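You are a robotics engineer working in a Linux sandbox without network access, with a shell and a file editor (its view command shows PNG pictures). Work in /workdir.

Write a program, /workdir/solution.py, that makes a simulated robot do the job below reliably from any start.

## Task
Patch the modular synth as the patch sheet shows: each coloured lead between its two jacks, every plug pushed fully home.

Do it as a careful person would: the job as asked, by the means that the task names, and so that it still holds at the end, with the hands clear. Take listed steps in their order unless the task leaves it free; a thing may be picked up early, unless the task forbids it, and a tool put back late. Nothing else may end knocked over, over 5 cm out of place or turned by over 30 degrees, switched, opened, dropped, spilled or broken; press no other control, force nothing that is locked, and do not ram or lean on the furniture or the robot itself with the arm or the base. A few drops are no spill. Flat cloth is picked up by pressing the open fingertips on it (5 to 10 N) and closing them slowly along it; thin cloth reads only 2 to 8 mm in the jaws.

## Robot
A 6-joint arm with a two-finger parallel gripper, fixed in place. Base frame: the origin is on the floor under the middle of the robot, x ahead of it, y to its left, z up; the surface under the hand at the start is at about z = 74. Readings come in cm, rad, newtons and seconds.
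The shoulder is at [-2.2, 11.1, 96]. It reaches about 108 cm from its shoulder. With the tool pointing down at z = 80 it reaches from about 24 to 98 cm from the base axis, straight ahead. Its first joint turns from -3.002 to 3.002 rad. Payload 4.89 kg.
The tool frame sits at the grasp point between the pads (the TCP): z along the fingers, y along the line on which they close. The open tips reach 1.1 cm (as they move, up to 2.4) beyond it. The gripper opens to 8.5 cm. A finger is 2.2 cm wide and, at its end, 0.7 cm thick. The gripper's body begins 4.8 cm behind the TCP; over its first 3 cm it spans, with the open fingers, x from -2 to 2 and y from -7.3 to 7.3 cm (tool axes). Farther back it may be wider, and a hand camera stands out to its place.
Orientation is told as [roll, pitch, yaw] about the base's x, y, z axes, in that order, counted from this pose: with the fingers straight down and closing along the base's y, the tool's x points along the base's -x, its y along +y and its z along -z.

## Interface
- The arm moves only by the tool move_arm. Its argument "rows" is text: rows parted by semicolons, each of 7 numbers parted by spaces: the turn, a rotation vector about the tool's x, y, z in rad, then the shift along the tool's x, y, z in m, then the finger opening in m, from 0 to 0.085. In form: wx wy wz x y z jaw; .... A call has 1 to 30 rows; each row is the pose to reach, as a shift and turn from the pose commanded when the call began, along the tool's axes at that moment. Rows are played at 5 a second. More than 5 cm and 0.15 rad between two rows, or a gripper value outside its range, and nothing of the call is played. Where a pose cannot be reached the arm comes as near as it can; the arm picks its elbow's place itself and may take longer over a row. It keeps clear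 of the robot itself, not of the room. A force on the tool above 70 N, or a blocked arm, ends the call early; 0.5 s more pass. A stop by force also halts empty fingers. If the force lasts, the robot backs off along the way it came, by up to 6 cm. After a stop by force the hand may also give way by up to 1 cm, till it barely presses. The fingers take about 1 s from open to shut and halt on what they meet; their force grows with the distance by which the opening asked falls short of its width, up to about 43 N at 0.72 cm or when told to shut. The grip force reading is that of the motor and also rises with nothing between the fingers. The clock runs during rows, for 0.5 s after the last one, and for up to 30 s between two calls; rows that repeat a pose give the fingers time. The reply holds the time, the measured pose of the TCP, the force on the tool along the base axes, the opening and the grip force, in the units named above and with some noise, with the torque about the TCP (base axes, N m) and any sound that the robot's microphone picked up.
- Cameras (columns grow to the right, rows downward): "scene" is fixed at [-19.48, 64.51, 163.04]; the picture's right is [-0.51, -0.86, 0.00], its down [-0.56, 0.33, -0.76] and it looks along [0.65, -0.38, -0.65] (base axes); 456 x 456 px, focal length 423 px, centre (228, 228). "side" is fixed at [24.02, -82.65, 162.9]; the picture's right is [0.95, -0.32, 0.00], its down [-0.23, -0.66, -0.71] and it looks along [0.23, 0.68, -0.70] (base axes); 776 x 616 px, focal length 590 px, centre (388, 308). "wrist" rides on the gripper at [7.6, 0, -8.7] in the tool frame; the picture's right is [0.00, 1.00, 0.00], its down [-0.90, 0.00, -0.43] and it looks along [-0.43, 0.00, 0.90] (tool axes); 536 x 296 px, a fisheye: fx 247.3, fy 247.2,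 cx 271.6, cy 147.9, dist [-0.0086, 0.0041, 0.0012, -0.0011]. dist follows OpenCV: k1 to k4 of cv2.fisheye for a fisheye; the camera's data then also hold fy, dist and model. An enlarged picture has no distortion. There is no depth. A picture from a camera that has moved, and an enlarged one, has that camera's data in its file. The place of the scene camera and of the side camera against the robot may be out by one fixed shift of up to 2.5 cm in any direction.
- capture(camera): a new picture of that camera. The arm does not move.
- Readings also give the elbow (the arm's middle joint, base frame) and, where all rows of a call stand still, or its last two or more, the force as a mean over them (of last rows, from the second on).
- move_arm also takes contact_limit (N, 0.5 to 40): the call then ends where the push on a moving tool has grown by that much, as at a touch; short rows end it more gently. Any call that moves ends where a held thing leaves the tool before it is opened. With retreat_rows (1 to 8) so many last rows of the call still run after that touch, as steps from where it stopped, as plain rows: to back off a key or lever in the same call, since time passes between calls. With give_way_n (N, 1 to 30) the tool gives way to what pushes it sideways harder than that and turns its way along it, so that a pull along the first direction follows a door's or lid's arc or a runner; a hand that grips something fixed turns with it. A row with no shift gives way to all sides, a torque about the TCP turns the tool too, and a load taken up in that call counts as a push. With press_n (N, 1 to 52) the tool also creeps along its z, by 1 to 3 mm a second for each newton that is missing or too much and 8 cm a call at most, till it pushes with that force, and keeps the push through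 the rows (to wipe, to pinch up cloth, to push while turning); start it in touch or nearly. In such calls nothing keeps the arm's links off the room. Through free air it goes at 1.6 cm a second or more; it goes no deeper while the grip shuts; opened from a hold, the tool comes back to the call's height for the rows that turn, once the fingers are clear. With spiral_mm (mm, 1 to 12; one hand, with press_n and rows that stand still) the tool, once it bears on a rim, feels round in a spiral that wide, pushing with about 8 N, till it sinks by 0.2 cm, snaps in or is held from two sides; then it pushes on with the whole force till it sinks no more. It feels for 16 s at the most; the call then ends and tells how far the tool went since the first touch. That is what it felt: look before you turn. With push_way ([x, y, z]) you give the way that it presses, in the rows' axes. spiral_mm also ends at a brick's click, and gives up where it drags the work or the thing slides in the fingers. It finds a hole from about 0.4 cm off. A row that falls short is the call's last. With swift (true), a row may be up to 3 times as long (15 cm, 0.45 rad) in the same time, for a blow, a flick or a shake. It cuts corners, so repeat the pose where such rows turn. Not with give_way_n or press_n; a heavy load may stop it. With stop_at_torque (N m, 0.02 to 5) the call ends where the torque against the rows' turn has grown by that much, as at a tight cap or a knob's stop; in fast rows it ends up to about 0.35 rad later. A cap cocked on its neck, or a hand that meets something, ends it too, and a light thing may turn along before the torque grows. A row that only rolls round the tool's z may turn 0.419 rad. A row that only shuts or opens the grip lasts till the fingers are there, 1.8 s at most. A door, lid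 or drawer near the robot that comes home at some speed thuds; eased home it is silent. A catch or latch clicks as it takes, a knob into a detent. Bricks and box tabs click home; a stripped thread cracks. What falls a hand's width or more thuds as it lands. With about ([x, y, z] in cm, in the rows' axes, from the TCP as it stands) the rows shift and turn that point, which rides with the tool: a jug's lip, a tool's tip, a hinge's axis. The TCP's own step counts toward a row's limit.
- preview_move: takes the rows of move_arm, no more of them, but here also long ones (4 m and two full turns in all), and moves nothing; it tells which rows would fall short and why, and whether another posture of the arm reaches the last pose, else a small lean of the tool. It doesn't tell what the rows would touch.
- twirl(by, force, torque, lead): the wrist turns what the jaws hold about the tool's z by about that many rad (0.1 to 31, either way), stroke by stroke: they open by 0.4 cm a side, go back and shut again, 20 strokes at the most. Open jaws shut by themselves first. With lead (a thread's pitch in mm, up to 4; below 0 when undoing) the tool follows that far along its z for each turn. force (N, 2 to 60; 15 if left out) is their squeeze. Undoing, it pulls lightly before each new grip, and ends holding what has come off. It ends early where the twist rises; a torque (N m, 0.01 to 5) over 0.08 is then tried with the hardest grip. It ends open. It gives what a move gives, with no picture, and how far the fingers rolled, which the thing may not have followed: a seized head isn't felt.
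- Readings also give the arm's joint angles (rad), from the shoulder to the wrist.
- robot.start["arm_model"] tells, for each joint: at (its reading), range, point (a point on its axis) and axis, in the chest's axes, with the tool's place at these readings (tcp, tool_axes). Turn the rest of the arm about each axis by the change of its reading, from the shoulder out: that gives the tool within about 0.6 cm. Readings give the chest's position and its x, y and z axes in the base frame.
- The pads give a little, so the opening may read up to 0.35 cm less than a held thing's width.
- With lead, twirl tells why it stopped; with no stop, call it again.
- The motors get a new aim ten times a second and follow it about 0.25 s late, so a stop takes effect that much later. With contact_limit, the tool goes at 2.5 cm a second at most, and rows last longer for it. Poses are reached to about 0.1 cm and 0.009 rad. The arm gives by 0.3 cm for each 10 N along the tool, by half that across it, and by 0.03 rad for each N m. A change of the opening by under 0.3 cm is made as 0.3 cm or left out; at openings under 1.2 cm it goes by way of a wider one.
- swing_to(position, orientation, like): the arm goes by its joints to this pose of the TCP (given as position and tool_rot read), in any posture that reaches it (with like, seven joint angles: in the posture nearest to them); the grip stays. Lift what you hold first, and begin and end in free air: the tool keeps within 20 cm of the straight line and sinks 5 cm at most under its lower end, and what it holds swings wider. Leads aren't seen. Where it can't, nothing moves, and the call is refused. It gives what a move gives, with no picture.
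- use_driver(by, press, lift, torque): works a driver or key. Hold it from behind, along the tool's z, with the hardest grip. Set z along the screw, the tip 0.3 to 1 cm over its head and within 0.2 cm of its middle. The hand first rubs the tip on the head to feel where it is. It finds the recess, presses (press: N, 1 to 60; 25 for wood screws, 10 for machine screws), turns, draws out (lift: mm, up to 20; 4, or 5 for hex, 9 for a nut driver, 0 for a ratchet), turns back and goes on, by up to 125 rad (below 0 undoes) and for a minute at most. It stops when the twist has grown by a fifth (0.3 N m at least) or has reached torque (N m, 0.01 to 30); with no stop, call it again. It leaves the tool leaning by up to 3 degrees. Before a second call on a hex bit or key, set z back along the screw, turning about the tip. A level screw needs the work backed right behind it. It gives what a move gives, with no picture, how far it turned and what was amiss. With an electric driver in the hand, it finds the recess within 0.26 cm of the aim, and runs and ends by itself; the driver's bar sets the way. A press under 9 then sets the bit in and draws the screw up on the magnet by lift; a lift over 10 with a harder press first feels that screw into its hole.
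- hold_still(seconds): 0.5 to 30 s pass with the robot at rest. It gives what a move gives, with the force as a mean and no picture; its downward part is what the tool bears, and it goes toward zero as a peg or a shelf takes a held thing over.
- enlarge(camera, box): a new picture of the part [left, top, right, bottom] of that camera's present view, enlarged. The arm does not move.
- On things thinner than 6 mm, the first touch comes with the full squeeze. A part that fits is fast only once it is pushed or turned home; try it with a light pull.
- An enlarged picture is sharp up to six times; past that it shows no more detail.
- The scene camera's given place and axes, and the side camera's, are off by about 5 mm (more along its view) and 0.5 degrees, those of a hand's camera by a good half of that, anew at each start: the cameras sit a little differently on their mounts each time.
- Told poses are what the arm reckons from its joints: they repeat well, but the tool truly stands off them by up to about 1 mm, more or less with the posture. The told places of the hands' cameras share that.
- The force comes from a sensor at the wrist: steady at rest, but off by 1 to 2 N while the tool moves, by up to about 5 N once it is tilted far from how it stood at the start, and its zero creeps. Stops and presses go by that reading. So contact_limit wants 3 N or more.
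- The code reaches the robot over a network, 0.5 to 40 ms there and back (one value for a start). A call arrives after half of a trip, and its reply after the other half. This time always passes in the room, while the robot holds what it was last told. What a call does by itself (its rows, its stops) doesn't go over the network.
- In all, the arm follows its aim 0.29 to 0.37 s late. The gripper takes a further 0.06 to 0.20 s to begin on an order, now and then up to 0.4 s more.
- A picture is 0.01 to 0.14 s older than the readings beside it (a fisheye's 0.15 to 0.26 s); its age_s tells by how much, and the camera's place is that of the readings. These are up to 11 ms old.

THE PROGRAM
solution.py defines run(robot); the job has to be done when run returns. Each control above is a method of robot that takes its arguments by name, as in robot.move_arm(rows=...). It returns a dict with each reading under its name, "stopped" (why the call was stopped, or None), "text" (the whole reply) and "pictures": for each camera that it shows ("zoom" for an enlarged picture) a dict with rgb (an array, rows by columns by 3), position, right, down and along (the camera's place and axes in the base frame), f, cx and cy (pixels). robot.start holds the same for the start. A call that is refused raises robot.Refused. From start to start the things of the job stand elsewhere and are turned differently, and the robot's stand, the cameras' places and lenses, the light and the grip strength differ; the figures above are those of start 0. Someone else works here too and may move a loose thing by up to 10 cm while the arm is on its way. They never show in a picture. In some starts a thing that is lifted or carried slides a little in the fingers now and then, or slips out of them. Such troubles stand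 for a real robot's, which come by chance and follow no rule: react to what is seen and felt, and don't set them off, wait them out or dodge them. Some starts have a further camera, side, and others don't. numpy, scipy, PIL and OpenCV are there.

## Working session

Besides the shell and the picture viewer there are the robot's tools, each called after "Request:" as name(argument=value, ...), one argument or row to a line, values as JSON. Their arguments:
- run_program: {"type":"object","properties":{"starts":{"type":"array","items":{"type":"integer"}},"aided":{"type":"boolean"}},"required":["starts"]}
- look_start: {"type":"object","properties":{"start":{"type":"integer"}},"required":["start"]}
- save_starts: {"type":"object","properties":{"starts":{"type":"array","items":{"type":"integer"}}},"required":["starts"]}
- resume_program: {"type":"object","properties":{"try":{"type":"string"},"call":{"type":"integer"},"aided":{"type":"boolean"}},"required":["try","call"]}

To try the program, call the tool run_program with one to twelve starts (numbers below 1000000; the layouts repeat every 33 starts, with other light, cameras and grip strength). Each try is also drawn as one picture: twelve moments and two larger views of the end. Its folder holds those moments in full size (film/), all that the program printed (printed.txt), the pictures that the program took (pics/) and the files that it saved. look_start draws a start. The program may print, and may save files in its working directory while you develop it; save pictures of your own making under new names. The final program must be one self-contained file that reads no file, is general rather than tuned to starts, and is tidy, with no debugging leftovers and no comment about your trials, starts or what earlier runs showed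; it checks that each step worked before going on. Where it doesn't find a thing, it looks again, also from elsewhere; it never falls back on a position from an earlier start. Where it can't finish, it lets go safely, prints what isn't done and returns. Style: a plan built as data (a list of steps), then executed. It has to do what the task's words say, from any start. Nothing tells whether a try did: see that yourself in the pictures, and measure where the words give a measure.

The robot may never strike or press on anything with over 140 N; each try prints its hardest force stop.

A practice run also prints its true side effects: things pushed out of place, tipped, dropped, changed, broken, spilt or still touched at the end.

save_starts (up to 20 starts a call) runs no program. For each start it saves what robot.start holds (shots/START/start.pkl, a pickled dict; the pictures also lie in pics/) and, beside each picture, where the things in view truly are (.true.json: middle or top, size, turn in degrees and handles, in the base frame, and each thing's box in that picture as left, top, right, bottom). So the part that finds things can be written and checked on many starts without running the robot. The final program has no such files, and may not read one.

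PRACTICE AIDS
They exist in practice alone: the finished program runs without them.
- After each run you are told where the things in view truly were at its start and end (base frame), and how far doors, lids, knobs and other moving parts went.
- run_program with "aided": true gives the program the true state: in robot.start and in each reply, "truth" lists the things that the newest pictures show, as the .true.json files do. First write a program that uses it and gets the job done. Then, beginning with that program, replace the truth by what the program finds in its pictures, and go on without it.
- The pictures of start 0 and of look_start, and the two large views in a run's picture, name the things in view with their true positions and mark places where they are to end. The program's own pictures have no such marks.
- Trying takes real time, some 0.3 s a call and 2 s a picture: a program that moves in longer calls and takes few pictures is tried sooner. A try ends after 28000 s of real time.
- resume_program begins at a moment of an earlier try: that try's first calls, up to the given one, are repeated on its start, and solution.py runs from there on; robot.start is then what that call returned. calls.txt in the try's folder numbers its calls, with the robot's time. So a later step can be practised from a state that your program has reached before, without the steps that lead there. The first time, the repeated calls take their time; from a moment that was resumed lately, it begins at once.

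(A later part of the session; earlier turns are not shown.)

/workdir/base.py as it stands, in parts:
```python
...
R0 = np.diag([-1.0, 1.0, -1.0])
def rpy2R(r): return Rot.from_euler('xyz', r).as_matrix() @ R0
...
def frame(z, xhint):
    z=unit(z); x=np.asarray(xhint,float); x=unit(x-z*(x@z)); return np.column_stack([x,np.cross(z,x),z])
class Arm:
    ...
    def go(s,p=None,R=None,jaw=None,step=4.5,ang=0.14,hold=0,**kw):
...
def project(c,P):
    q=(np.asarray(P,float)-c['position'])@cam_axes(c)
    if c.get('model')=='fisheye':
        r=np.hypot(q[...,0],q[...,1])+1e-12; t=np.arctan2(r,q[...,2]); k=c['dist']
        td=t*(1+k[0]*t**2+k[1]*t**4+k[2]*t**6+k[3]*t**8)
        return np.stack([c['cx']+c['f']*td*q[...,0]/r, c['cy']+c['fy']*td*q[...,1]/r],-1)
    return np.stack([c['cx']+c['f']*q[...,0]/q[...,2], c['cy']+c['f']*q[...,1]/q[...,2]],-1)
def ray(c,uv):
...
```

View /workdir/mine/b.png

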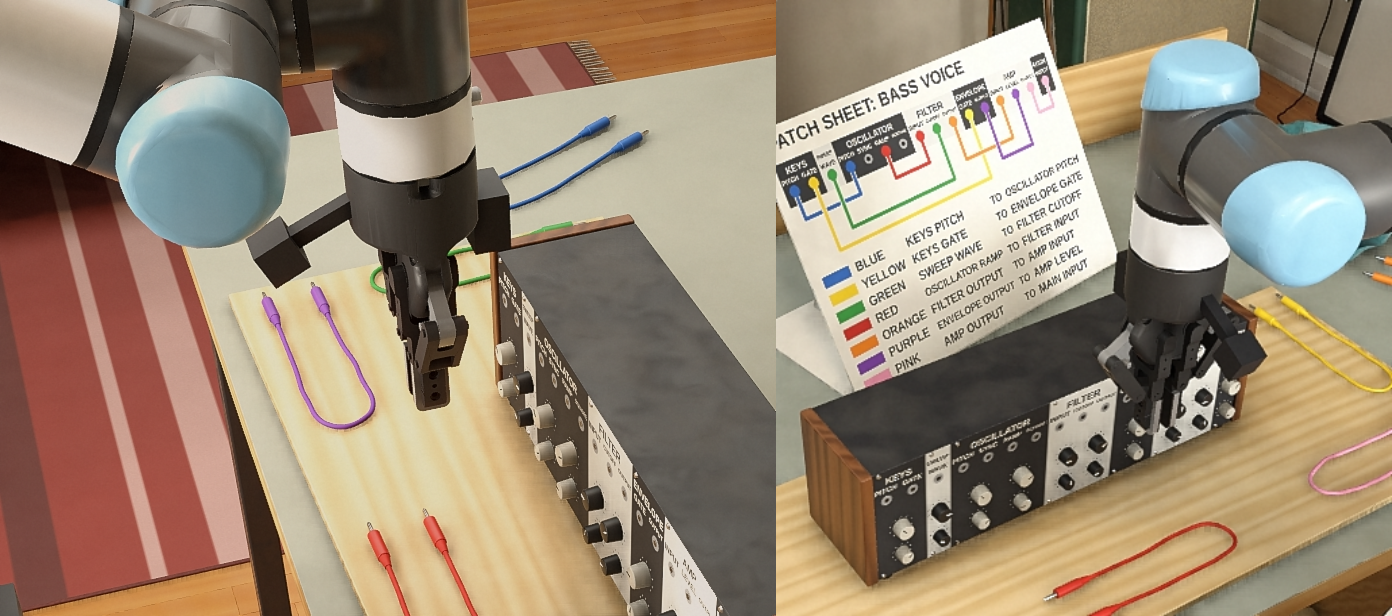

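```bash
cd /workdir; cat > lay.py <<'E'
import json,glob,numpy as np
for s in range(33):
    T={}
    for f in glob.glob(f'shots/{s}/pics/*.true.json'):
        for t in json.load(open(f))['things']:
            T[(t['name'],tuple(t['centre']))]=t
    out=[]
    L={k[0].split()[0]:np.array(k[1]) for k in T if 'lead' in k[0]}
    d=L['green']-L['yellow']; yaw=np.degrees(np.arctan2(d[1],d[0]))-90
    for c in ('blue','orange','yellow','green'):
        P=np.array([k[1] for k in T if k[0]==c+' synth plug']); m=P.mean(0); d=m-L[c]
        out.append(f"{c} r{np.hypot(P[:,0],P[:,1]).max():.0f} z{m[2]:.1f} dir{np.degrees(np.arctan2(d[1],d[0]))-yaw:.0f} rel{(np.degrees(np.arctan2(d[1],d[0])-np.arctan2(m[1],m[0]))+180)%360-180:.0f}")
    print(s,f'yaw{yaw:.1f}',' | '.join(out))
E
python3 lay.py
```

```text
0 yaw2.2 blue r101 z74.5 dir25 rel-12 | orange r88 z74.5 dir24 rel62 | yellow r77 z75.4 dir0 rel27 | green r82 z75.4 dir-1 rel-34
1 yaw43.5 blue r96 z74.5 dir33 rel-1 | orange r93 z74.5 dir34 rel75 | yellow r93 z75.4 dir0 rel26 | green r92 z75.4 dir-0 rel-25
2 yaw0.1 blue r87 z74.5 dir-7 rel-57 | orange r87 z74.5 dir3 rel42 | yellow r77 z75.4 dir-0 rel25 | green r84 z75.4 dir-0 rel-34
3 yaw0.1 blue r83 z74.5 dir40 rel-11 | orange r80 z74.5 dir-30 rel4 | yellow r77 z75.4 dir-0 rel25 | green r84 z75.4 dir-0 rel-34
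4 yaw46.6 blue r89 z74.5 dir-17 rel-56 | orange r101 z74.5 dir28 rel71 | yellow r95 z75.4 dir-0 rel28 | green r90 z75.4 dir-0 rel-23
5 yaw47.1 blue r99 z74.5 dir30 rel-0 | orange r111 z74.5 dir36 rel77 | yellow r102 z75.4 dir0 rel30 | green r93 z75.4 dir-0 rel-18
6 yaw45.1 blue r82 z74.5 dir7 rel-23 | orange r94 z74.5 dir-22 rel29 | yellow r91 z75.4 dir-0 rel35 | green r79 z75.4 dir-0 rel-20
7 yaw45.1 blue r89 z74.5 dir-7 rel-43 | orange r100 z74.5 dir-29 rel11 | yellow r90 z75.4 dir-0 rel28 | green r87 z75.4 dir-0 rel-25
8 yaw45.1 blue r85 z74.5 dir2 rel-45 | orange r93 z74.5 dir11 rel46 | yellow r83 z75.4 dir-12 rel17 | green r85 z75.4 dir-0 rel-30
9 yaw45.0 blue r78 z74.5 dir10 rel-28 | orange r86 z74.5 dir-24 rel22 | yellow r89 z75.4 dir0 rel33 | green r81 z75.4 dir-0 rel-23
10 yaw43.6 blue r94 z74.5 dir30 rel-2 | orange r92 z74.5 dir-4 rel40 | yellow r92 z75.4 dir0 rel34 | green r81 z75.4 dir11 rel-11
11 yaw44.6 blue r97 z74.5 dir-5 rel-36 | orange r102 z74.5 dir12 rel54 | yellow r93 z75.4 dir-0 rel31 | green r86 z75.4 dir0 rel-21
12 yaw45.9 blue r82 z74.5 dir-14 rel-52 | orange r88 z74.5 dir0 rel49 | yellow r85 z75.4 dir0 rel36 | green r75 z75.4 dir-0 rel-24
13 yaw45.3 blue r100 z74.5 dir-6 rel-42 | orange r95 z74.5 dir13 rel52 | yellow r83 z75.4 dir0 rel28 | green r84 z75.4 dir-0 rel-30
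14 yaw45.9 blue r90 z74.5 dir24 rel-8 | orange r101 z74.5 dir-11 rel32 | yellow r89 z75.4 dir-0 rel33 | green r80 z75.4 dir0 rel-23
15 yaw45.1 blue r94 z74.5 dir34 rel2 | orange r78 z74.5 dir22 rel65 | yellow r86 z75.4 dir0 rel30 | green r83 z75.4 dir-0 rel-27
16 yaw45.0 blue r96 z74.5 dir9 rel-26 | orange r107 z74.5 dir-8 rel31 | yellow r101 z75.4 dir-11 rel18 | green r94 z75.4 dir-0 rel-20
17 yaw45.0 blue r89 z74.5 dir3 rel-37 | orange r90 z74.5 dir-28 rel10 | yellow r95 z75.4 dir0 rel27 | green r92 z75.4 dir-0 rel-24
18 yaw45.1 blue r96 z74.5 dir29 rel-3 | orange r92 z74.5 dir-25 rel23 | yellow r89 z75.4 dir0 rel33 | green r81 z75.4 dir-1 rel-24
19 yaw45.1 blue r97 z74.5 dir-28 rel-61 | orange r85 z74.5 dir-13 rel29 | yellow r86 z75.4 dir0 rel30 | green r83 z75.4 dir-0 rel-27
20 yaw45.0 blue r97 z74.5 dir14 rel-22 | orange r90 z74.5 dir1 rel44 | yellow r88 z75.4 dir-0 rel26 | green r90 z75.4 dir-0 rel-28
21 yaw45.1 blue r94 z74.5 dir33 rel3 | orange r92 z74.5 dir6 rel53 | yellow r95 z75.4 dir0 rel34 | green r83 z75.4 dir-0 rel-19
22 yaw44.1 blue r84 z74.5 dir-13 rel-60 | orange r83 z74.5 dir-34 rel10 | yellow r86 z75.4 dir0 rel30 | green r84 z75.4 dir-0 rel-27
23 yaw45.1 blue r75 z74.5 dir-37 rel-76 | orange r104 z74.5 dir-24 rel22 | yellow r91 z75.4 dir-0 rel35 | green r79 z75.4 dir-0 rel-20
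24 yaw44.8 blue r101 z74.5 dir-17 rel-49 | orange r100 z74.5 dir-29 rel10 | yellow r97 z75.4 dir0 rel30 | green r90 z75.4 dir-0 rel-21
25 yaw45.2 blue r75 z74.5 dir8 rel-26 | orange r111 z74.5 dir8 rel51 | yellow r96 z75.4 dir-0 rel34 | green r83 z75.4 dir-1 rel-19
26 yaw45.1 blue r94 z74.5 dir-22 rel-60 | orange r99 z74.5 dir-21 rel8 | yellow r97 z75.4 dir-0 rel23 | green r99 z75.4 dir-0 rel-25
27 yaw45.0 blue r95 z74.5 dir10 rel-27 | orange r91 z74.5 dir26 rel71 | yellow r90 z75.4 dir-0 rel29 | green r86 z75.4 dir-0 rel-25
28 yaw45.1 blue r99 z74.5 dir35 rel-8 | orange r96 z74.5 dir19 rel55 | yellow r86 z75.4 dir-0 rel22 | green r92 z75.4 dir-0 rel-31
29 yaw45.5 blue r101 z74.5 dir-17 rel-49 | orange r107 z74.5 dir9 rel45 | yellow r102 z75.4 dir-0 rel29 | green r94 z75.4 dir-0 rel-19
30 yaw45.1 blue r96 z74.5 dir9 rel-30 | orange r94 z74.5 dir5 rel38 | yellow r97 z75.4 dir-0 rel23 | green r99 z75.4 dir-0 rel-25
31 yaw43.9 blue r94 z74.5 dir-24 rel-54 | orange r105 z74.5 dir-17 rel22 | yellow r98 z75.4 dir-0 rel28 | green r92 z75.4 dir-1 rel-21
32 yaw45.1 blue r97 z74.5 dir-3 rel-37 | orange r94 z74.5 dir2 rel43 | yellow r97 z75.4 dir0 rel30 | green r90 z75.4 dir-0 rel-21
```

View /workdir/mine/m_scene_2.jpg

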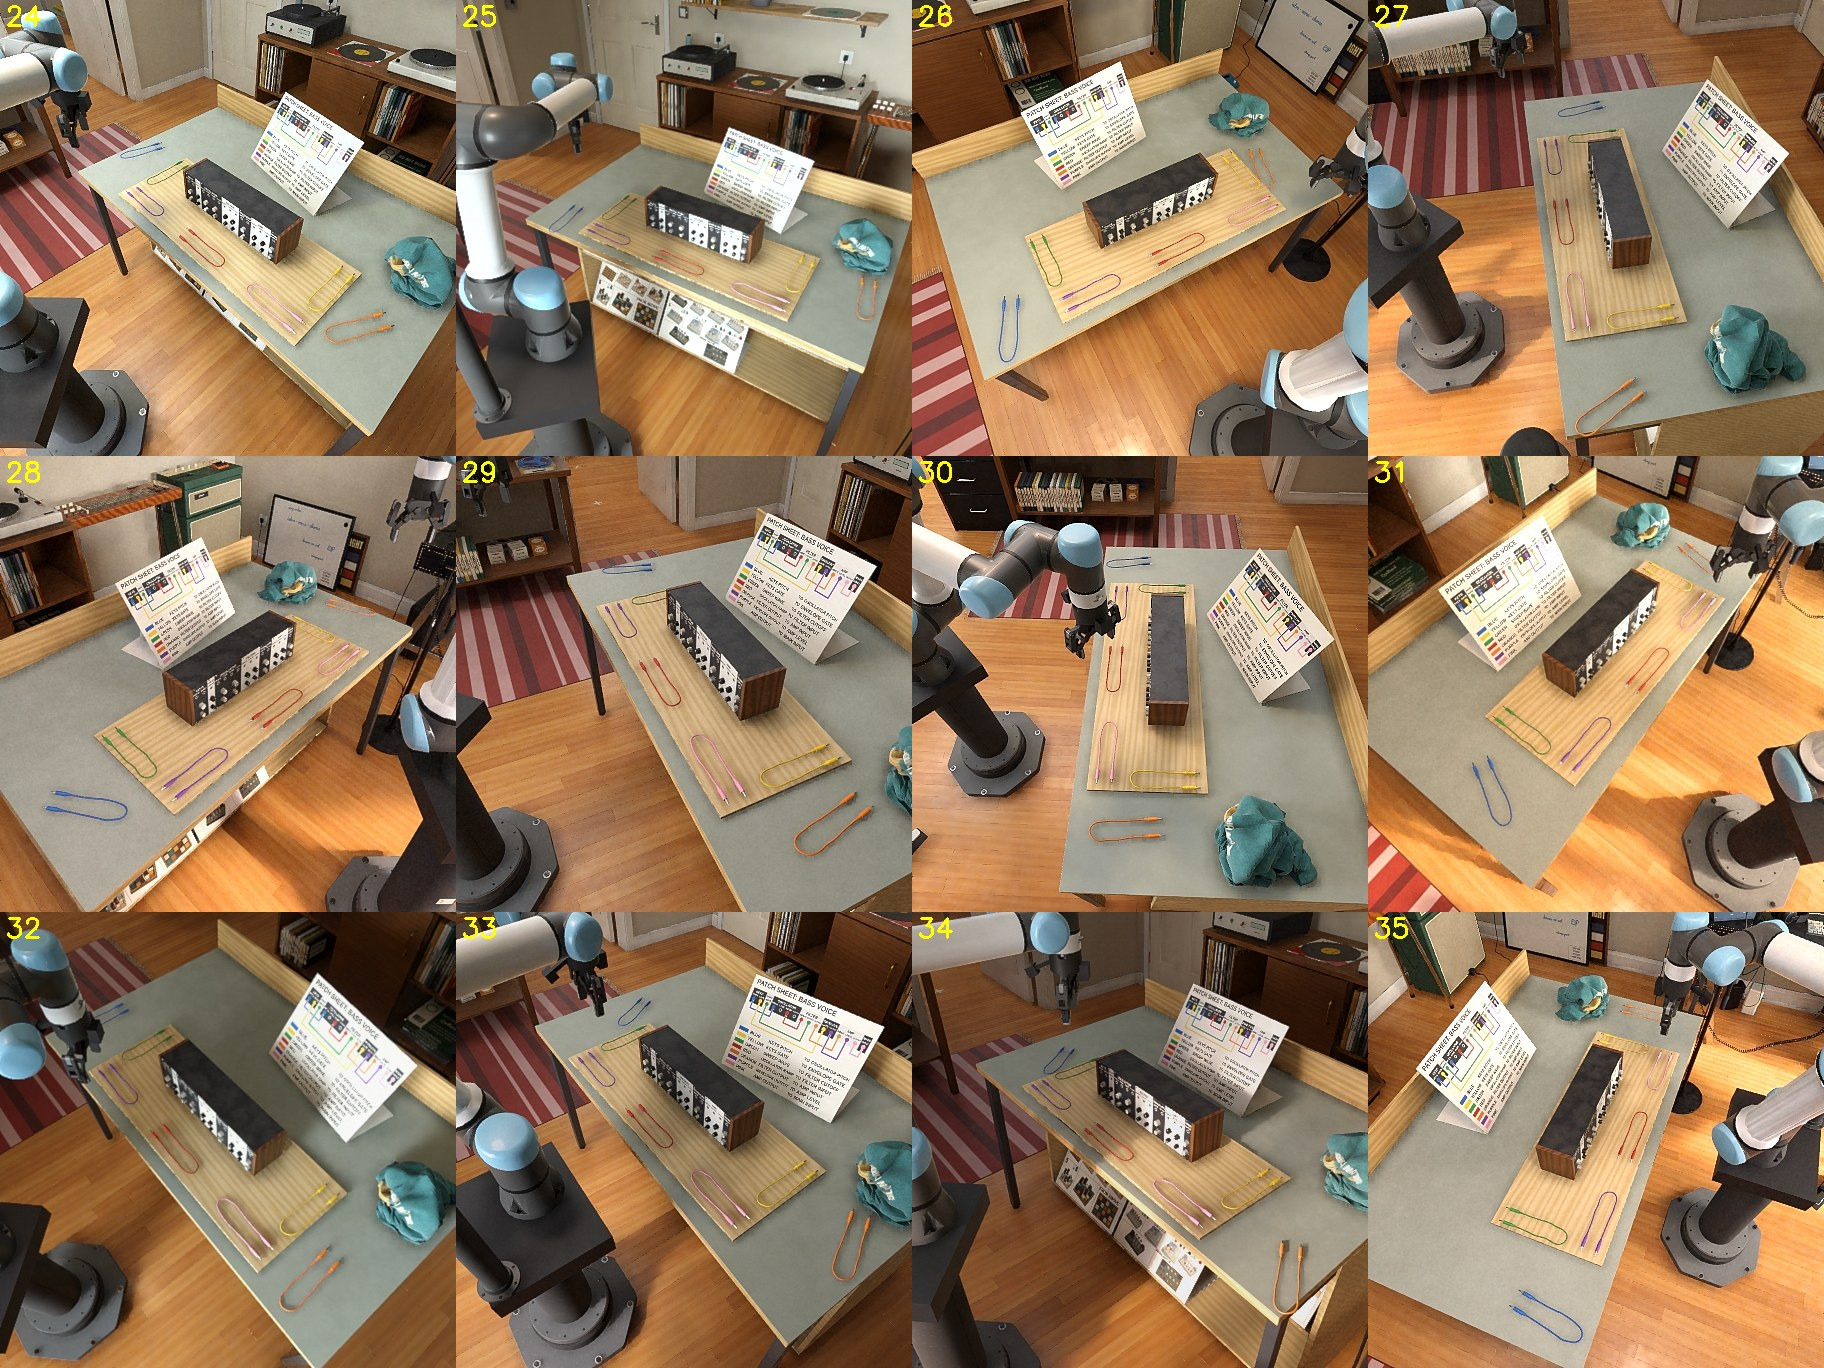

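```bash
cd /workdir; cat > g2.py <<'E'
exec(open('base.py').read())
p=pickle.load(open('runs/004_start0/pics.pkl','rb'))
c=p['z4']
def onz(c,uv,z):
    d=ray(c,uv); return c['position']+d*(z-c['position'][2])/d[2]
for n,uv in [('relief',(1341-1072,94)),('rear',(1344-1072,143)),('front',(1347-1072,249)),('tip',(1349-1072,295)),('l',(1324-1072,160)),('r',(1366-1072,160)),('pl',(1343-1072,270)),('pr',(1355-1072,270)),('cl',(1329-1072,40)),('cr',(1349-1072,40))]:
    print(n,onz(c,uv,75.4))
for s in range(0,33,4):
    d=pickle.load(open(f'shots/{s}/start.pkl','rb'));m=d['arm_model'];print(m['point'][0],np.round(np.linalg.norm(np.diff(np.array(m['point']+[m['tcp']]),axis=0),axis=1),2),m['range'][0])
    w=d['pictures']['wrist'];R=rpy2R(d['tool_rot']);print('   ',np.round((w['position']-d['position'])@R,2),np.round(w['along']@R,4),np.round(w['right']@R,4),w['f'],w['cx'],w['cy'],w['dist'])
E
python3 g2.py
cat > t1.py <<'E'
def show(n,r): print(n,r['clock'],r['position'],r['tool_rot'],'F',r['wrist_force'],r.get('mean force'),'T',r['ft_torque'],'g',r['grip_width'],r['grip_force'],r['stopped'],[l for l in r['text'].split('\n') if ':' not in l or 'sound' in l])
def run(robot):
    a=Arm(robot); pics={}
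    def z(n,box=[200,110,344,254]): pics[n]=robot.enlarge(camera='wrist',box=box)['pictures']['zoom']
    def side(n): pics[n]=robot.enlarge(camera='scene',box=[170,150,350,330])['pictures']['zoom']
    Rg=frame([0,0,-1],[0.0,-1,0])
    a.go([42,20,100],R0,jaw=0,hold=6); z('closed'); show('closed',a.last)
    a.go(jaw=1.0,hold=4); z('j1'); show('j1',a.last)
    a.go([45.2,13.5,82],Rg,jaw=2.4,hold=2); show('above',a.last)
    show('down',a.go([45.2,13.5,78],hold=2)); z('pre')
    r=a.go([45.2,13.5,76],step=0.2,contact_limit=4); show('touch',r); print(r['text'])
    show('up',a.go(a.p+[0,0,0.25],hold=2))
    show('close',a.go(jaw=0,hold=0)); show('close',a.go(hold=3)); z('held0')
    show('lift',a.go(a.p+[0,0,10],hold=2)); z('held1'); side('s1')
    yaw=np.radians(1.9); d=np.array([np.cos(yaw),np.sin(yaw),0]); J=np.array([55.19,13.57,84.7])
    Ri=frame([0,0,-1],-d)
    show('front',a.go(J-d*5+[0,0,1.7],Ri,step=2,hold=3)); z('front'); side('s2')
    pickle.dump(pics,open('pics.pkl','wb'))
E
cat base.py t1.py > solution.py
```

```text
relief [45.22955075 11.43751349 75.4       ]
rear [45.16540095 12.5564395  75.4       ]
front [45.09398896 15.22621308 75.4       ]
tip [45.04292623 16.50537185 75.4       ]
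l [45.60700768 12.96149711 75.4       ]
r [44.67925781 12.95990557 75.4       ]
pl [45.18763414 15.80055772 75.4       ]
pr [44.90293067 15.80004272 75.4       ]
cl [45.47460871 10.27875175 75.4       ]
cr [45.06373039 10.27808315 75.4       ]
[6.0, 0.0, 0.0] [13.8   0.   44.47 39.2  12.69 14.14 14.21] [-2.96706, 2.96706]
    [ 7.7  -0.01 -8.7 ] [-0.4305 -0.      0.9026] [5.e-04 1.e+00 3.e-04] 247.3 271.6 147.9 [-0.0086  0.0041  0.0012 -0.0011]
[6.0, 0.0, 0.0] [13.8   0.   44.47 39.2  12.71 14.15 14.2 ] [-2.96706, 2.96706]
    [ 7.61 -0.02 -8.7 ] [-0.4302  0.0022  0.9028] [ 0.0017  1.     -0.0016] 247.3 271.6 147.9 [-0.0086  0.0041  0.0012 -0.0011]
[6.0, 0.0, 0.0] [13.8   0.   44.47 39.21 12.7  14.15 14.2 ] [-2.96706, 2.96706]
    [ 7.65 -0.07 -8.69] [-4.294e-01 -3.000e-04  9.031e-01] [-1.2e-03  1.0e+00 -2.0e-04] 247.3 271.6 147.9 [-0.0086  0.0041  0.0012 -0.0011]
[6.0, 0.0, 0.0] [13.8   0.   44.47 39.2  12.71 14.14 14.21] [-2.96706, 2.96706]
    [ 7.66 -0.02 -8.67] [-4.302e-01  8.000e-04  9.028e-01] [ 1.e-04  1.e+00 -9.e-04] 247.3 271.6 147.9 [-0.0086  0.0041  0.0012 -0.0011]
[6.0, 0.0, 0.0] [13.8   0.   44.47 39.2  12.7  14.14 14.21] [-2.96706, 2.96706]
    [ 7.63 -0.06 -8.69] [-4.292e-01 -2.000e-04  9.032e-01] [-1.2e-03  1.0e+00 -4.0e-04] 247.3 271.6 147.9 [-0.0086  0.0041  0.0012 -0.0011]
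[6.0, 0.0, 0.0] [13.8   0.   44.47 39.2  12.7  14.14 14.2 ] [-2.96706, 2.96706]
    [ 7.62 -0.07 -8.69] [-4.307e-01 -5.000e-04  9.025e-01] [1.e-04 1.e+00 5.e-04] 247.3 271.6 147.9 [-0.0086  0.0041  0.0012 -0.0011]
[6.0, 0.0, 0.0] [13.81  0.   44.48 39.2  12.7  14.14 14.2 ] [-2.96706, 2.96706]
    [ 7.66  0.02 -8.73] [-4.307e-01 -1.000e-04  9.025e-01] [1.1e-03 1.0e+00 6.0e-04] 247.3 271.6 147.9 [-0.0086  0.0041  0.0012 -0.0011]
[6.0, 0.0, 0.0] [13.8   0.   44.47 39.2  12.7  14.14 14.21] [-2.96706, 2.96706]
    [ 7.69 -0.01 -8.69] [-4.306e-01 -1.000e-04  9.025e-01] [0.e+00 1.e+00 1.e-04] 247.3 271.6 147.9 [-0.0086  0.0041  0.0012 -0.0011]
[6.0, 0.0, 0.0] [13.8   0.   44.48 39.2  12.7  14.14 14.2 ] [-2.96706, 2.96706]
    [ 7.6   0.05 -8.68] [-0.4308  0.0012  0.9024] [ 1.6e-03  1.0e+00 -4.0e-04] 247.3 271.6 147.9 [-0.0086  0.0041  0.0012 -0.0011]
```

Request:
run_program(
  starts=[0],
)

```text
start 0: the program ran to its end; ended at 21 s after 18 calls; force stops 0; side effects: ms red lead b is still touched; picture: runs/006_start0/film.png
truly, at the start (base frame, cm): blue synth lead middle [67.9, 59.9, 74.2]; blue synth plug middle [76.0, 66.5, 74.5], turned 72.0 degrees; blue synth plug middle [78.0, 62.8, 74.5], turned 28.0 degrees; yellow synth lead middle [59.1, -32.4, 75.1]; yellow synth plug middle [69.3, -29.9, 75.4], turned -34.0 degrees; yellow synth plug middle [69.4, -34.1, 75.4], turned -73.0 degrees; green synth lead middle [56.1, 46.6, 75.1]; green synth plug middle [66.3, 49.0, 75.4], turned 83.0 degrees; green synth plug middle [66.5, 44.8, 75.4], turned -55.0 degrees; red synth lead middle [43.5, 3.6, 75.1]; red synth plug middle [41.0, 13.8, 75.4], turned 163.0 degrees; red synth plug middle [45.2, 14.0, 75.4], turned 169.0 degrees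; orange synth lead middle [60.6, -54.8, 74.2]; orange synth plug middle [68.9, -48.4, 74.5], turned -23.0 degrees; orange synth plug middle [70.7, -52.2, 74.5], turned -52.0 degrees; purple synth lead middle [42.3, 35.1, 75.1]
truly, at the end (base frame, cm): blue synth lead middle [67.9, 59.9, 74.2]; blue synth plug middle [76.0, 66.5, 74.5], turned 72.0 degrees; blue synth plug middle [78.0, 62.8, 74.5], turned 28.0 degrees; yellow synth lead middle [59.1, -32.4, 75.1]; yellow synth plug middle [69.3, -29.9, 75.4], turned -23.0 degrees; yellow synth plug middle [69.4, -34.1, 75.4], turned -69.0 degrees; green synth lead middle [56.1, 46.6, 75.1]; green synth plug middle [66.3, 49.0, 75.4], turned 80.0 degrees; green synth plug middle [66.5, 44.8, 75.4], turned -53.0 degrees; red synth lead middle [40.0, 10.3, 78.9]; red synth plug middle [41.0, 21.0, 75.4], turned -23.0 degrees; red synth plug middle [50.6, 13.3, 84.3], turned 101.0 degrees; orange synth lead middle [60.6, -54.8, 74.2]; orange synth plug middle [68.9, -48.4, 74.5], turned -23.0 degrees; orange synth plug middle [70.7, -52.2, 74.5], turned -52.0 degrees; purple synth lead middle [42.3, 35.1, 75.1]
closed 3.1 [41.96, 20.01, 100.04] [0.002, -0.002, 0.0] F [-0.4, 0.6, 0.1] [-0.1, 0.2, -0.25] T [-0.1, -0.05, 0.0] g 0.0 30.9 None []
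j1 5.0 [41.96, 20.01, 100.04] [0.002, -0.002, 0.0] F [-0.5, 0.4, -0.1] [-0.3, 0.58, -0.07] T [-0.08, -0.06, 0.0] g 1.0 0.1 None []
above 8.5 [45.2, 13.49, 81.94] [0.002, -0.005, 1.572] F [0.1, 0.2, 0.0] [0.32, 0.15, -0.26] T [-0.05, 0.03, -0.01] g 2.4 0.0 None []
down 9.8 [45.18, 13.56, 77.95] [-0.002, 0.0, 1.573] F [0.3, 0.2, 0.2] [0.57, 0.0, -0.09] T [-0.03, 0.05, -0.01] g 2.4 0.1 None []
STOP stopped in row 6: the force on the tool changed by as much as was asked; the commanded pose now lies on the row's line, as far along as the tool got
touch 11.6 [45.22, 13.58, 77.29] [-0.002, 0.0, 1.573] F [0.0, -0.1, 0.7] None T [0.01, -0.02, -0.01] g 2.4 0.1 stopped in row 6: the force on the tool changed by as much as was asked; the commanded pose now lies on the row's line, as far along as the tool got []
clock: 11.6
position: [45.22, 13.58, 77.29]
tool_rot: [-0.002, 0.0, 1.573]
wrist_force: [0.0, -0.1, 0.7]
ft_torque: [0.01, -0.02, -0.01]
grip_width: 2.4
grip_force: 0.1
joint angles: [0.003, 0.288, 0.0, 2.4, 2.69, 1.571, -1.569]
elbow: [18.1, 0.7, 136.7]
joints allow a turn about the tool's z of: [4.538, -1.396]
chest position: [0.01, -0.0, 96.0]
chest axes: [[1.0, 0.0, 0.0], [0.0, 1.0, 0.0], [0.0, 0.0, 1.0]]
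stopped in row 6: the force on the tool changed by as much as was asked; the commanded pose now lies on the row's line, as far along as the tool got
up 12.9 [45.22, 13.56, 77.49] [-0.002, 0.0, 1.573] F [-0.3, 0.3, -0.1] [-0.26, 0.08, -0.11] T [-0.03, -0.03, -0.02] g 2.4 0.1 None []
close 14.3 [45.22, 13.56, 77.49] [-0.002, 0.0, 1.573] F [-0.2, 0.0, -0.3] [-0.21, 0.05, -0.19] T [0.0, -0.04, -0.01] g 0.95 43.0 None []
close 15.8 [45.22, 13.56, 77.48] [-0.002, 0.0, 1.573] F [-0.2, 0.0, -0.1] [-0.27, 0.06, -0.19] T [-0.01, -0.03, -0.02] g 0.95 42.9 None []
lift 17.5 [45.21, 13.56, 87.54] [-0.002, 0.0, 1.573] F [-0.4, -0.2, -0.7] [-0.73, -0.06, -0.25] T [0.02, -0.06, -0.02] g 0.95 42.9 None []
front 21.1 [50.19, 13.32, 86.41] [0.0, 0.003, 0.035] F [-0.8, -0.2, -0.3] [-0.57, 0.04, -0.38] T [0.01, -0.11, 0.0] g 0.95 42.6 None []
```

```bash
cd /workdir; cat > sh.py <<'E'
import sys,pickle,cv2,numpy as np
p=pickle.load(open(sys.argv[1]+'/pics.pkl','rb')); keys=sys.argv[3:] or list(p); n=int(sys.argv[2])
ims=[]
S=min(536,1600//n)
for k in keys:
    im=p[k]['rgb'][:,:,::-1]; s=S/max(im.shape[:2]); im=cv2.resize(im,None,fx=s,fy=s,interpolation=cv2.INTER_AREA)
    o=np.zeros((S,S,3),np.uint8); o[:im.shape[0],:im.shape[1]]=im; cv2.putText(o,str(k),(5,20),0,0.6,(255,0,255),2); ims.append(o)
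while len(ims)%n: ims.append(ims[0]*0)
cv2.imwrite('mine/a.jpg',np.vstack([np.hstack(ims[i:i+n]) for i in range(0,len(ims),n)]),[1,90])
E
python3 sh.py runs/006_start0 4
```

```text
(no output)
```

View /workdir/mine/a.jpg

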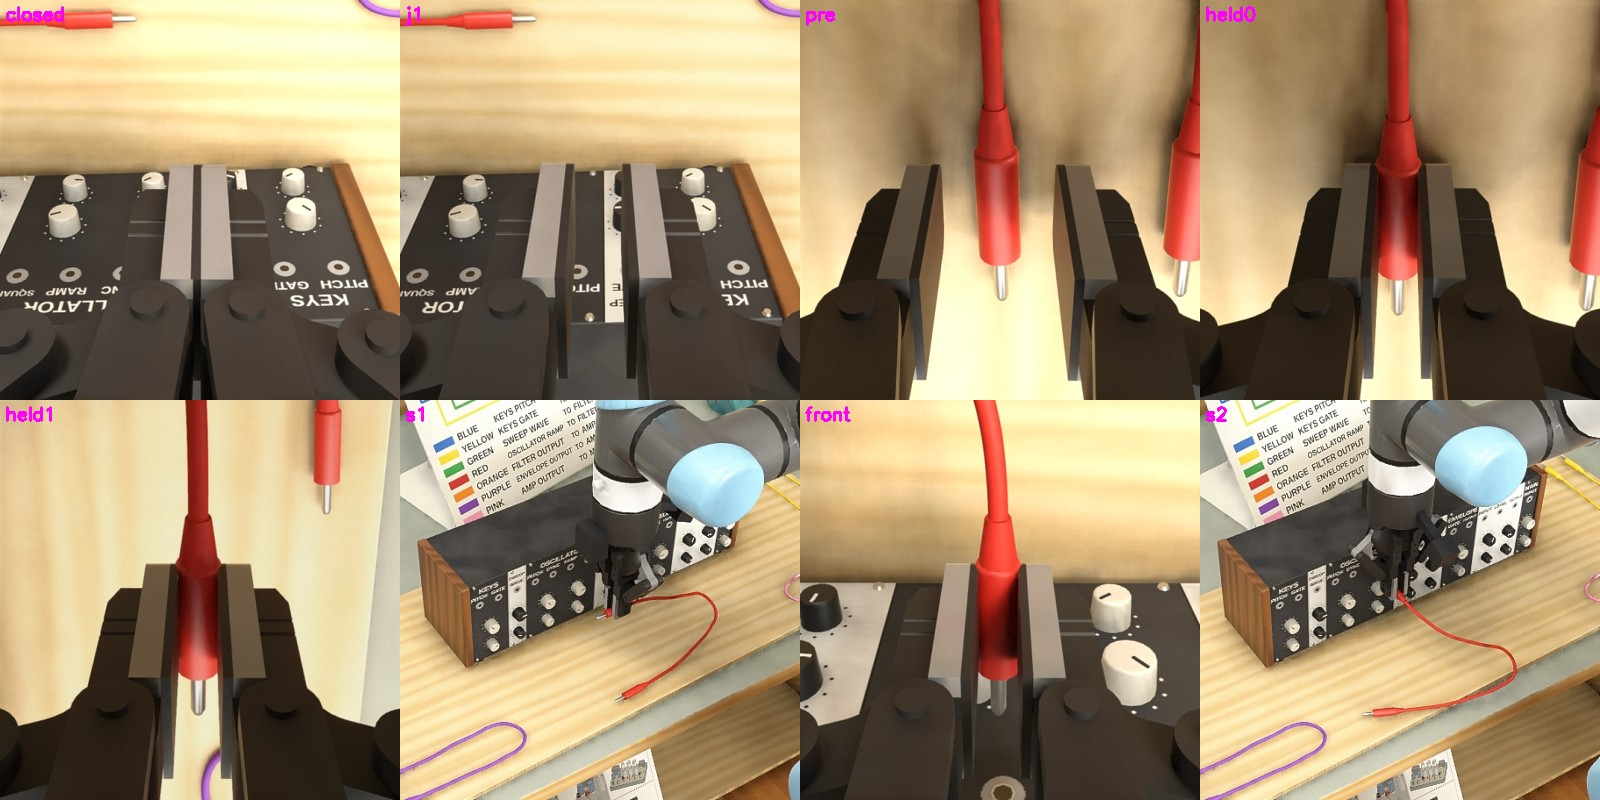

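```bash
cd /workdir; cat > t1.py <<'E'
def show(n,r): print(n,r['clock'],r['position'],r['tool_rot'],'F',r['wrist_force'],r.get('mean force'),'T',r['ft_torque'],'g',r['grip_width'],r['grip_force'],r['stopped'],[l for l in r['text'].split('\n') if ':' not in l or 'sound' in l or 'micro' in l])
def run(robot):
    a=Arm(robot); pics={}; a.jaw=0
    def z(n,box=[230,150,314,234]): pics[n]=robot.enlarge(camera='wrist',box=box)['pictures']['zoom']
    def side(n): pics[n]=robot.enlarge(camera='scene',box=[170,150,350,330])['pictures']['zoom']
    yaw=np.radians(1.9); d=np.array([np.cos(yaw),np.sin(yaw),0]); J=np.array([55.19,13.57,84.7])
    Ri=frame([0,0,-1],-d)
    show('front',a.go(J-d*3.5+[0,0,2.05],Ri,step=2,hold=3)); z('front')
    for s in np.arange(3.2,1.0,-0.15):
        r=a.go(J-d*s+[0,0,2.05],hold=2); show('%.2f'%s,r)
        if abs(s-2.9)<0.01 or abs(s-2.3)<0.01: z('s%.1f'%s)
        if np.linalg.norm(r['wrist_force'])>35: break
    z('end')
    show('open',a.go(jaw=1.6,hold=4)); z('open')
    a.go(a.p+[0,0,4],hold=1); z('up',[200,90,344,234]); a.go(a.p+[-10,20,15]); side('s')
    pickle.dump(pics,open('pics.pkl','wb'))
E
cat base.py t1.py > solution.py; tail -3 runs/006_start0/calls.txt
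```

```text
16 21.1 s move_arm
17 21.1 s enlarge
18 21.1 s enlarge
```

Request:
resume_program(
  try="runs/006_start0",
  call=16,
)

```text
start 0: the program ran to its end; ended at 47 s after 26 calls; force stops 0; side effects: none; picture: runs/007_start0/film.png
truly, at the start (base frame, cm): blue synth lead middle [67.9, 59.9, 74.2]; blue synth plug middle [76.0, 66.5, 74.5], turned 72.0 degrees; blue synth plug middle [78.0, 62.8, 74.5], turned 28.0 degrees; yellow synth lead middle [59.1, -32.4, 75.1]; yellow synth plug middle [69.3, -29.9, 75.4], turned -34.0 degrees; yellow synth plug middle [69.4, -34.1, 75.4], turned -73.0 degrees; green synth lead middle [56.1, 46.6, 75.1]; green synth plug middle [66.3, 49.0, 75.4], turned 83.0 degrees; green synth plug middle [66.5, 44.8, 75.4], turned -55.0 degrees; red synth lead middle [43.5, 3.6, 75.1]; red synth plug middle [41.0, 13.8, 75.4], turned 163.0 degrees; red synth plug middle [45.2, 14.0, 75.4], turned 169.0 degrees; orange synth lead middle [60.6, -54.8, 74.2]; orange synth plug middle [68.9, -48.4, 74.5], turned -23.0 degrees; orange synth plug middle [70.7, -52.2, 74.5], turned -52.0 degrees; purple synth lead middle [42.3, 35.1, 75.1]
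truly, at the end (base frame, cm): blue synth lead middle [67.9, 59.9, 74.2]; blue synth plug middle [76.0, 66.5, 74.5], turned 72.0 degrees; blue synth plug middle [78.0, 62.8, 74.5], turned 28.0 degrees; yellow synth lead middle [59.1, -32.4, 75.1]; yellow synth plug middle [69.3, -29.9, 75.4], turned -57.0 degrees; yellow synth plug middle [69.4, -34.1, 75.4], turned -74.0 degrees; green synth lead middle [56.1, 46.6, 75.1]; green synth plug middle [66.3, 49.0, 75.4], turned 80.0 degrees; green synth plug middle [66.5, 44.8, 75.4], turned -53.0 degrees; red synth lead middle [43.4, 11.0, 78.6]; red synth plug middle [41.4, 22.4, 75.4], turned -8.0 degrees; red synth plug middle [54.2, 13.6, 84.7], turned 88.0 degrees; orange synth lead middle [60.6, -54.8, 74.2]; orange synth plug middle [68.9, -48.4, 74.5], turned -23.0 degrees; orange synth plug middle [70.7, -52.2, 74.5], turned -52.0 degrees; purple synth lead middle [42.3, 35.1, 75.1]
front 22.5 [51.67, 13.5, 86.7] [0.0, 0.003, 0.035] F [-0.3, 0.0, -0.3] [-0.28, 0.12, -0.28] T [-0.01, -0.06, -0.01] g 0.95 42.4 None []
3.20 23.8 [52.01, 13.5, 86.69] [0.0, 0.003, 0.035] F [-0.4, 0.5, -0.1] [-0.21, 0.37, -0.24] T [-0.08, -0.05, -0.02] g 0.95 42.7 None []
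3.05 25.1 [52.08, 13.44, 86.69] [0.0, 0.003, 0.035] F [-0.4, 0.0, -0.5] [-0.34, 0.2, -0.32] T [-0.03, -0.06, -0.01] g 0.95 42.0 None []
2.90 26.4 [52.24, 13.48, 86.68] [0.0, 0.003, 0.035] F [-0.8, 0.3, -0.4] [-0.51, 0.27, -0.32] T [-0.08, -0.1, 0.0] g 0.95 42.5 None []
2.75 27.7 [52.35, 13.51, 86.66] [0.0, 0.003, 0.035] F [-0.3, 0.3, -0.2] [-0.42, 0.37, -0.32] T [-0.07, -0.04, -0.02] g 0.95 43.0 None []
2.60 29.0 [52.47, 13.48, 86.71] [0.0, 0.007, 0.035] F [-5.3, -0.5, 1.6] [-5.45, -0.31, 1.62] T [-0.05, 0.04, -0.04] g 0.95 43.0 None []
2.45 30.2 [52.51, 13.5, 86.76] [-0.002, 0.009, 0.033] F [-8.1, -1.3, 2.9] [-7.81, -1.03, 2.54] T [-0.12, 0.02, -0.06] g 0.95 42.8 None []
2.30 31.5 [52.79, 13.53, 86.82] [0.0, 0.004, 0.035] F [-3.1, 0.1, 1.8] [-4.72, -0.22, 2.18] T [-0.03, -0.07, -0.01] g 0.95 42.7 None []
2.15 32.8 [52.97, 13.54, 86.77] [0.002, -0.002, 0.03] F [-1.2, 0.3, 2.9] [-2.0, 0.59, 2.62] T [-0.03, -0.14, 0.0] g 0.95 42.3 None []
2.00 34.1 [53.12, 13.54, 86.79] [0.002, 0.0, 0.03] F [-4.5, 0.5, 3.0] [-4.26, 0.55, 3.18] T [0.0, -0.12, 0.02] g 0.95 42.6 None []
1.85 35.4 [53.22, 13.55, 86.81] [0.002, 0.002, 0.03] F [-6.4, 0.6, 3.2] [-5.98, 0.34, 3.13] T [-0.04, -0.08, 0.02] g 0.95 43.0 None []
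1.70 36.7 [53.29, 13.55, 86.81] [0.002, 0.004, 0.03] F [-8.5, 0.1, 3.6] [-8.06, 0.25, 3.37] T [0.01, -0.07, 0.02] g 0.95 42.9 None []
1.55 38.0 [53.37, 13.54, 86.81] [0.002, 0.005, 0.031] F [-10.0, 1.0, 4.0] [-9.86, 1.24, 3.85] T [0.08, -0.02, 0.05] g 0.95 42.8 None []
1.40 39.2 [53.58, 13.56, 86.78] [0.002, 0.002, 0.03] F [-7.0, 0.1, 3.6] [-7.05, 0.04, 3.42] T [0.01, 0.0, 0.02] g 0.95 42.8 None []
1.25 40.5 [53.77, 13.56, 86.81] [0.002, 0.003, 0.03] F [-7.1, 0.6, 3.8] [-7.02, 0.93, 3.8] T [-0.03, -0.03, 0.03] g 0.95 42.8 None []
1.10 41.8 [53.8, 13.55, 86.81] [0.001, 0.005, 0.032] F [-10.3, 1.4, 4.9] [-10.07, 1.37, 4.93] T [0.01, 0.03, 0.08] g 0.95 42.6 None []
open 44.1 [53.79, 13.56, 86.81] [0.003, 0.005, 0.033] F [-0.1, 0.4, 0.0] [-0.42, 0.23, -0.02] T [-0.06, -0.03, 0.01] g 1.6 0.1 None []
```

```bash
cd /workdir; python3 sh.py runs/007_start0 4
```

```text
(no output)
```

View /workdir/mine/a.jpg

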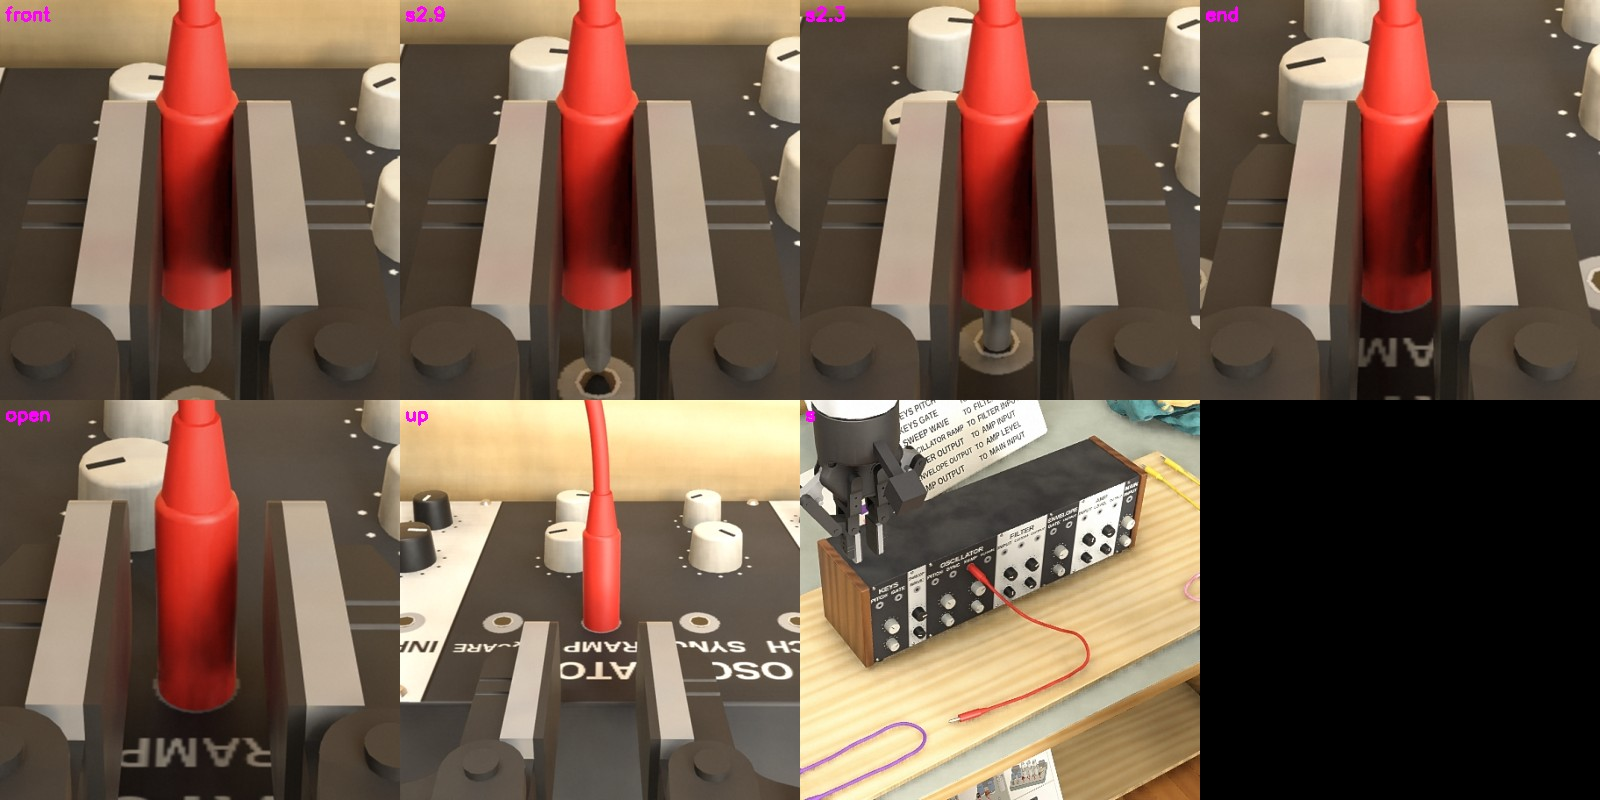

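```bash
cd /workdir; cat > tr.py <<'E'
import json,glob,numpy as np
def truth(s):
    T={}
    for f in glob.glob(f'shots/{s%33}/pics/*.true.json'):
        for t in json.load(open(f))['things']: T[(t['name'],tuple(t['centre']))]=t
    return T
def synth_true(s):
    # rigid fit of the board's leads against start 0, where the jack row's middle is known
    def pts(s):
        T=truth(s); return np.array([np.mean([k[1][:2] for k in T if k[0]==c+' synth plug'],0) for c in('green','yellow','red')])
    A,B=pts(0),pts(s); a=A-A.mean(0); b=B-B.mean(0)
    th=np.arctan2((a[:,0]*b[:,1]-a[:,1]*b[:,0]).sum(),(a*b).sum()); R=np.array([[np.cos(th),-np.sin(th)],[np.sin(th),np.cos(th)]])
    return R@(np.array([55.45,7.1])-A.mean(0))+B.mean(0), th+np.radians(2.1)
E
cat > c1.py <<'E'
exec(open('base.py').read()); from tr import *
def ortho(c,O,ex,ey,w,h,s):
    X,Y=np.meshgrid(np.arange(w)/s,np.arange(h)/s)
    P=O+X[...,None]*ex+Y[...,None]*ey
    uv=project(c,P).astype(np.float32)
    H,W=c['rgb'].shape[:2]
    ok=(uv[...,0]>=0)&(uv[...,0]<W-1)&(uv[...,1]>=0)&(uv[...,1]<H-1)&((P-c['position'])@c['along']>0)
    return cv2.remap(c['rgb'],uv[...,0],uv[...,1],cv2.INTER_LINEAR),ok
ims=[]
for s in [0,1,6,9,18,25]:
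    d=pickle.load(open(f'shots/{s}/start.pkl','rb')); J,th=synth_true(s)
    ex=np.array([np.sin(th),-np.cos(th),0]); ey=-np.array([np.cos(th),np.sin(th),0])
    ims.append(np.hstack([ortho(d['pictures'][k],np.array([*J,z])-100*ex-55*ey,ex,ey,400,240,2)[0] for k,z in (('scene',88),('scene',74),('side',74),('wrist',88))]))
cv2.imwrite('mine/a.jpg',np.vstack(ims)[:,:,::-1])
E
python3 c1.py
```

```text
(no output)
```

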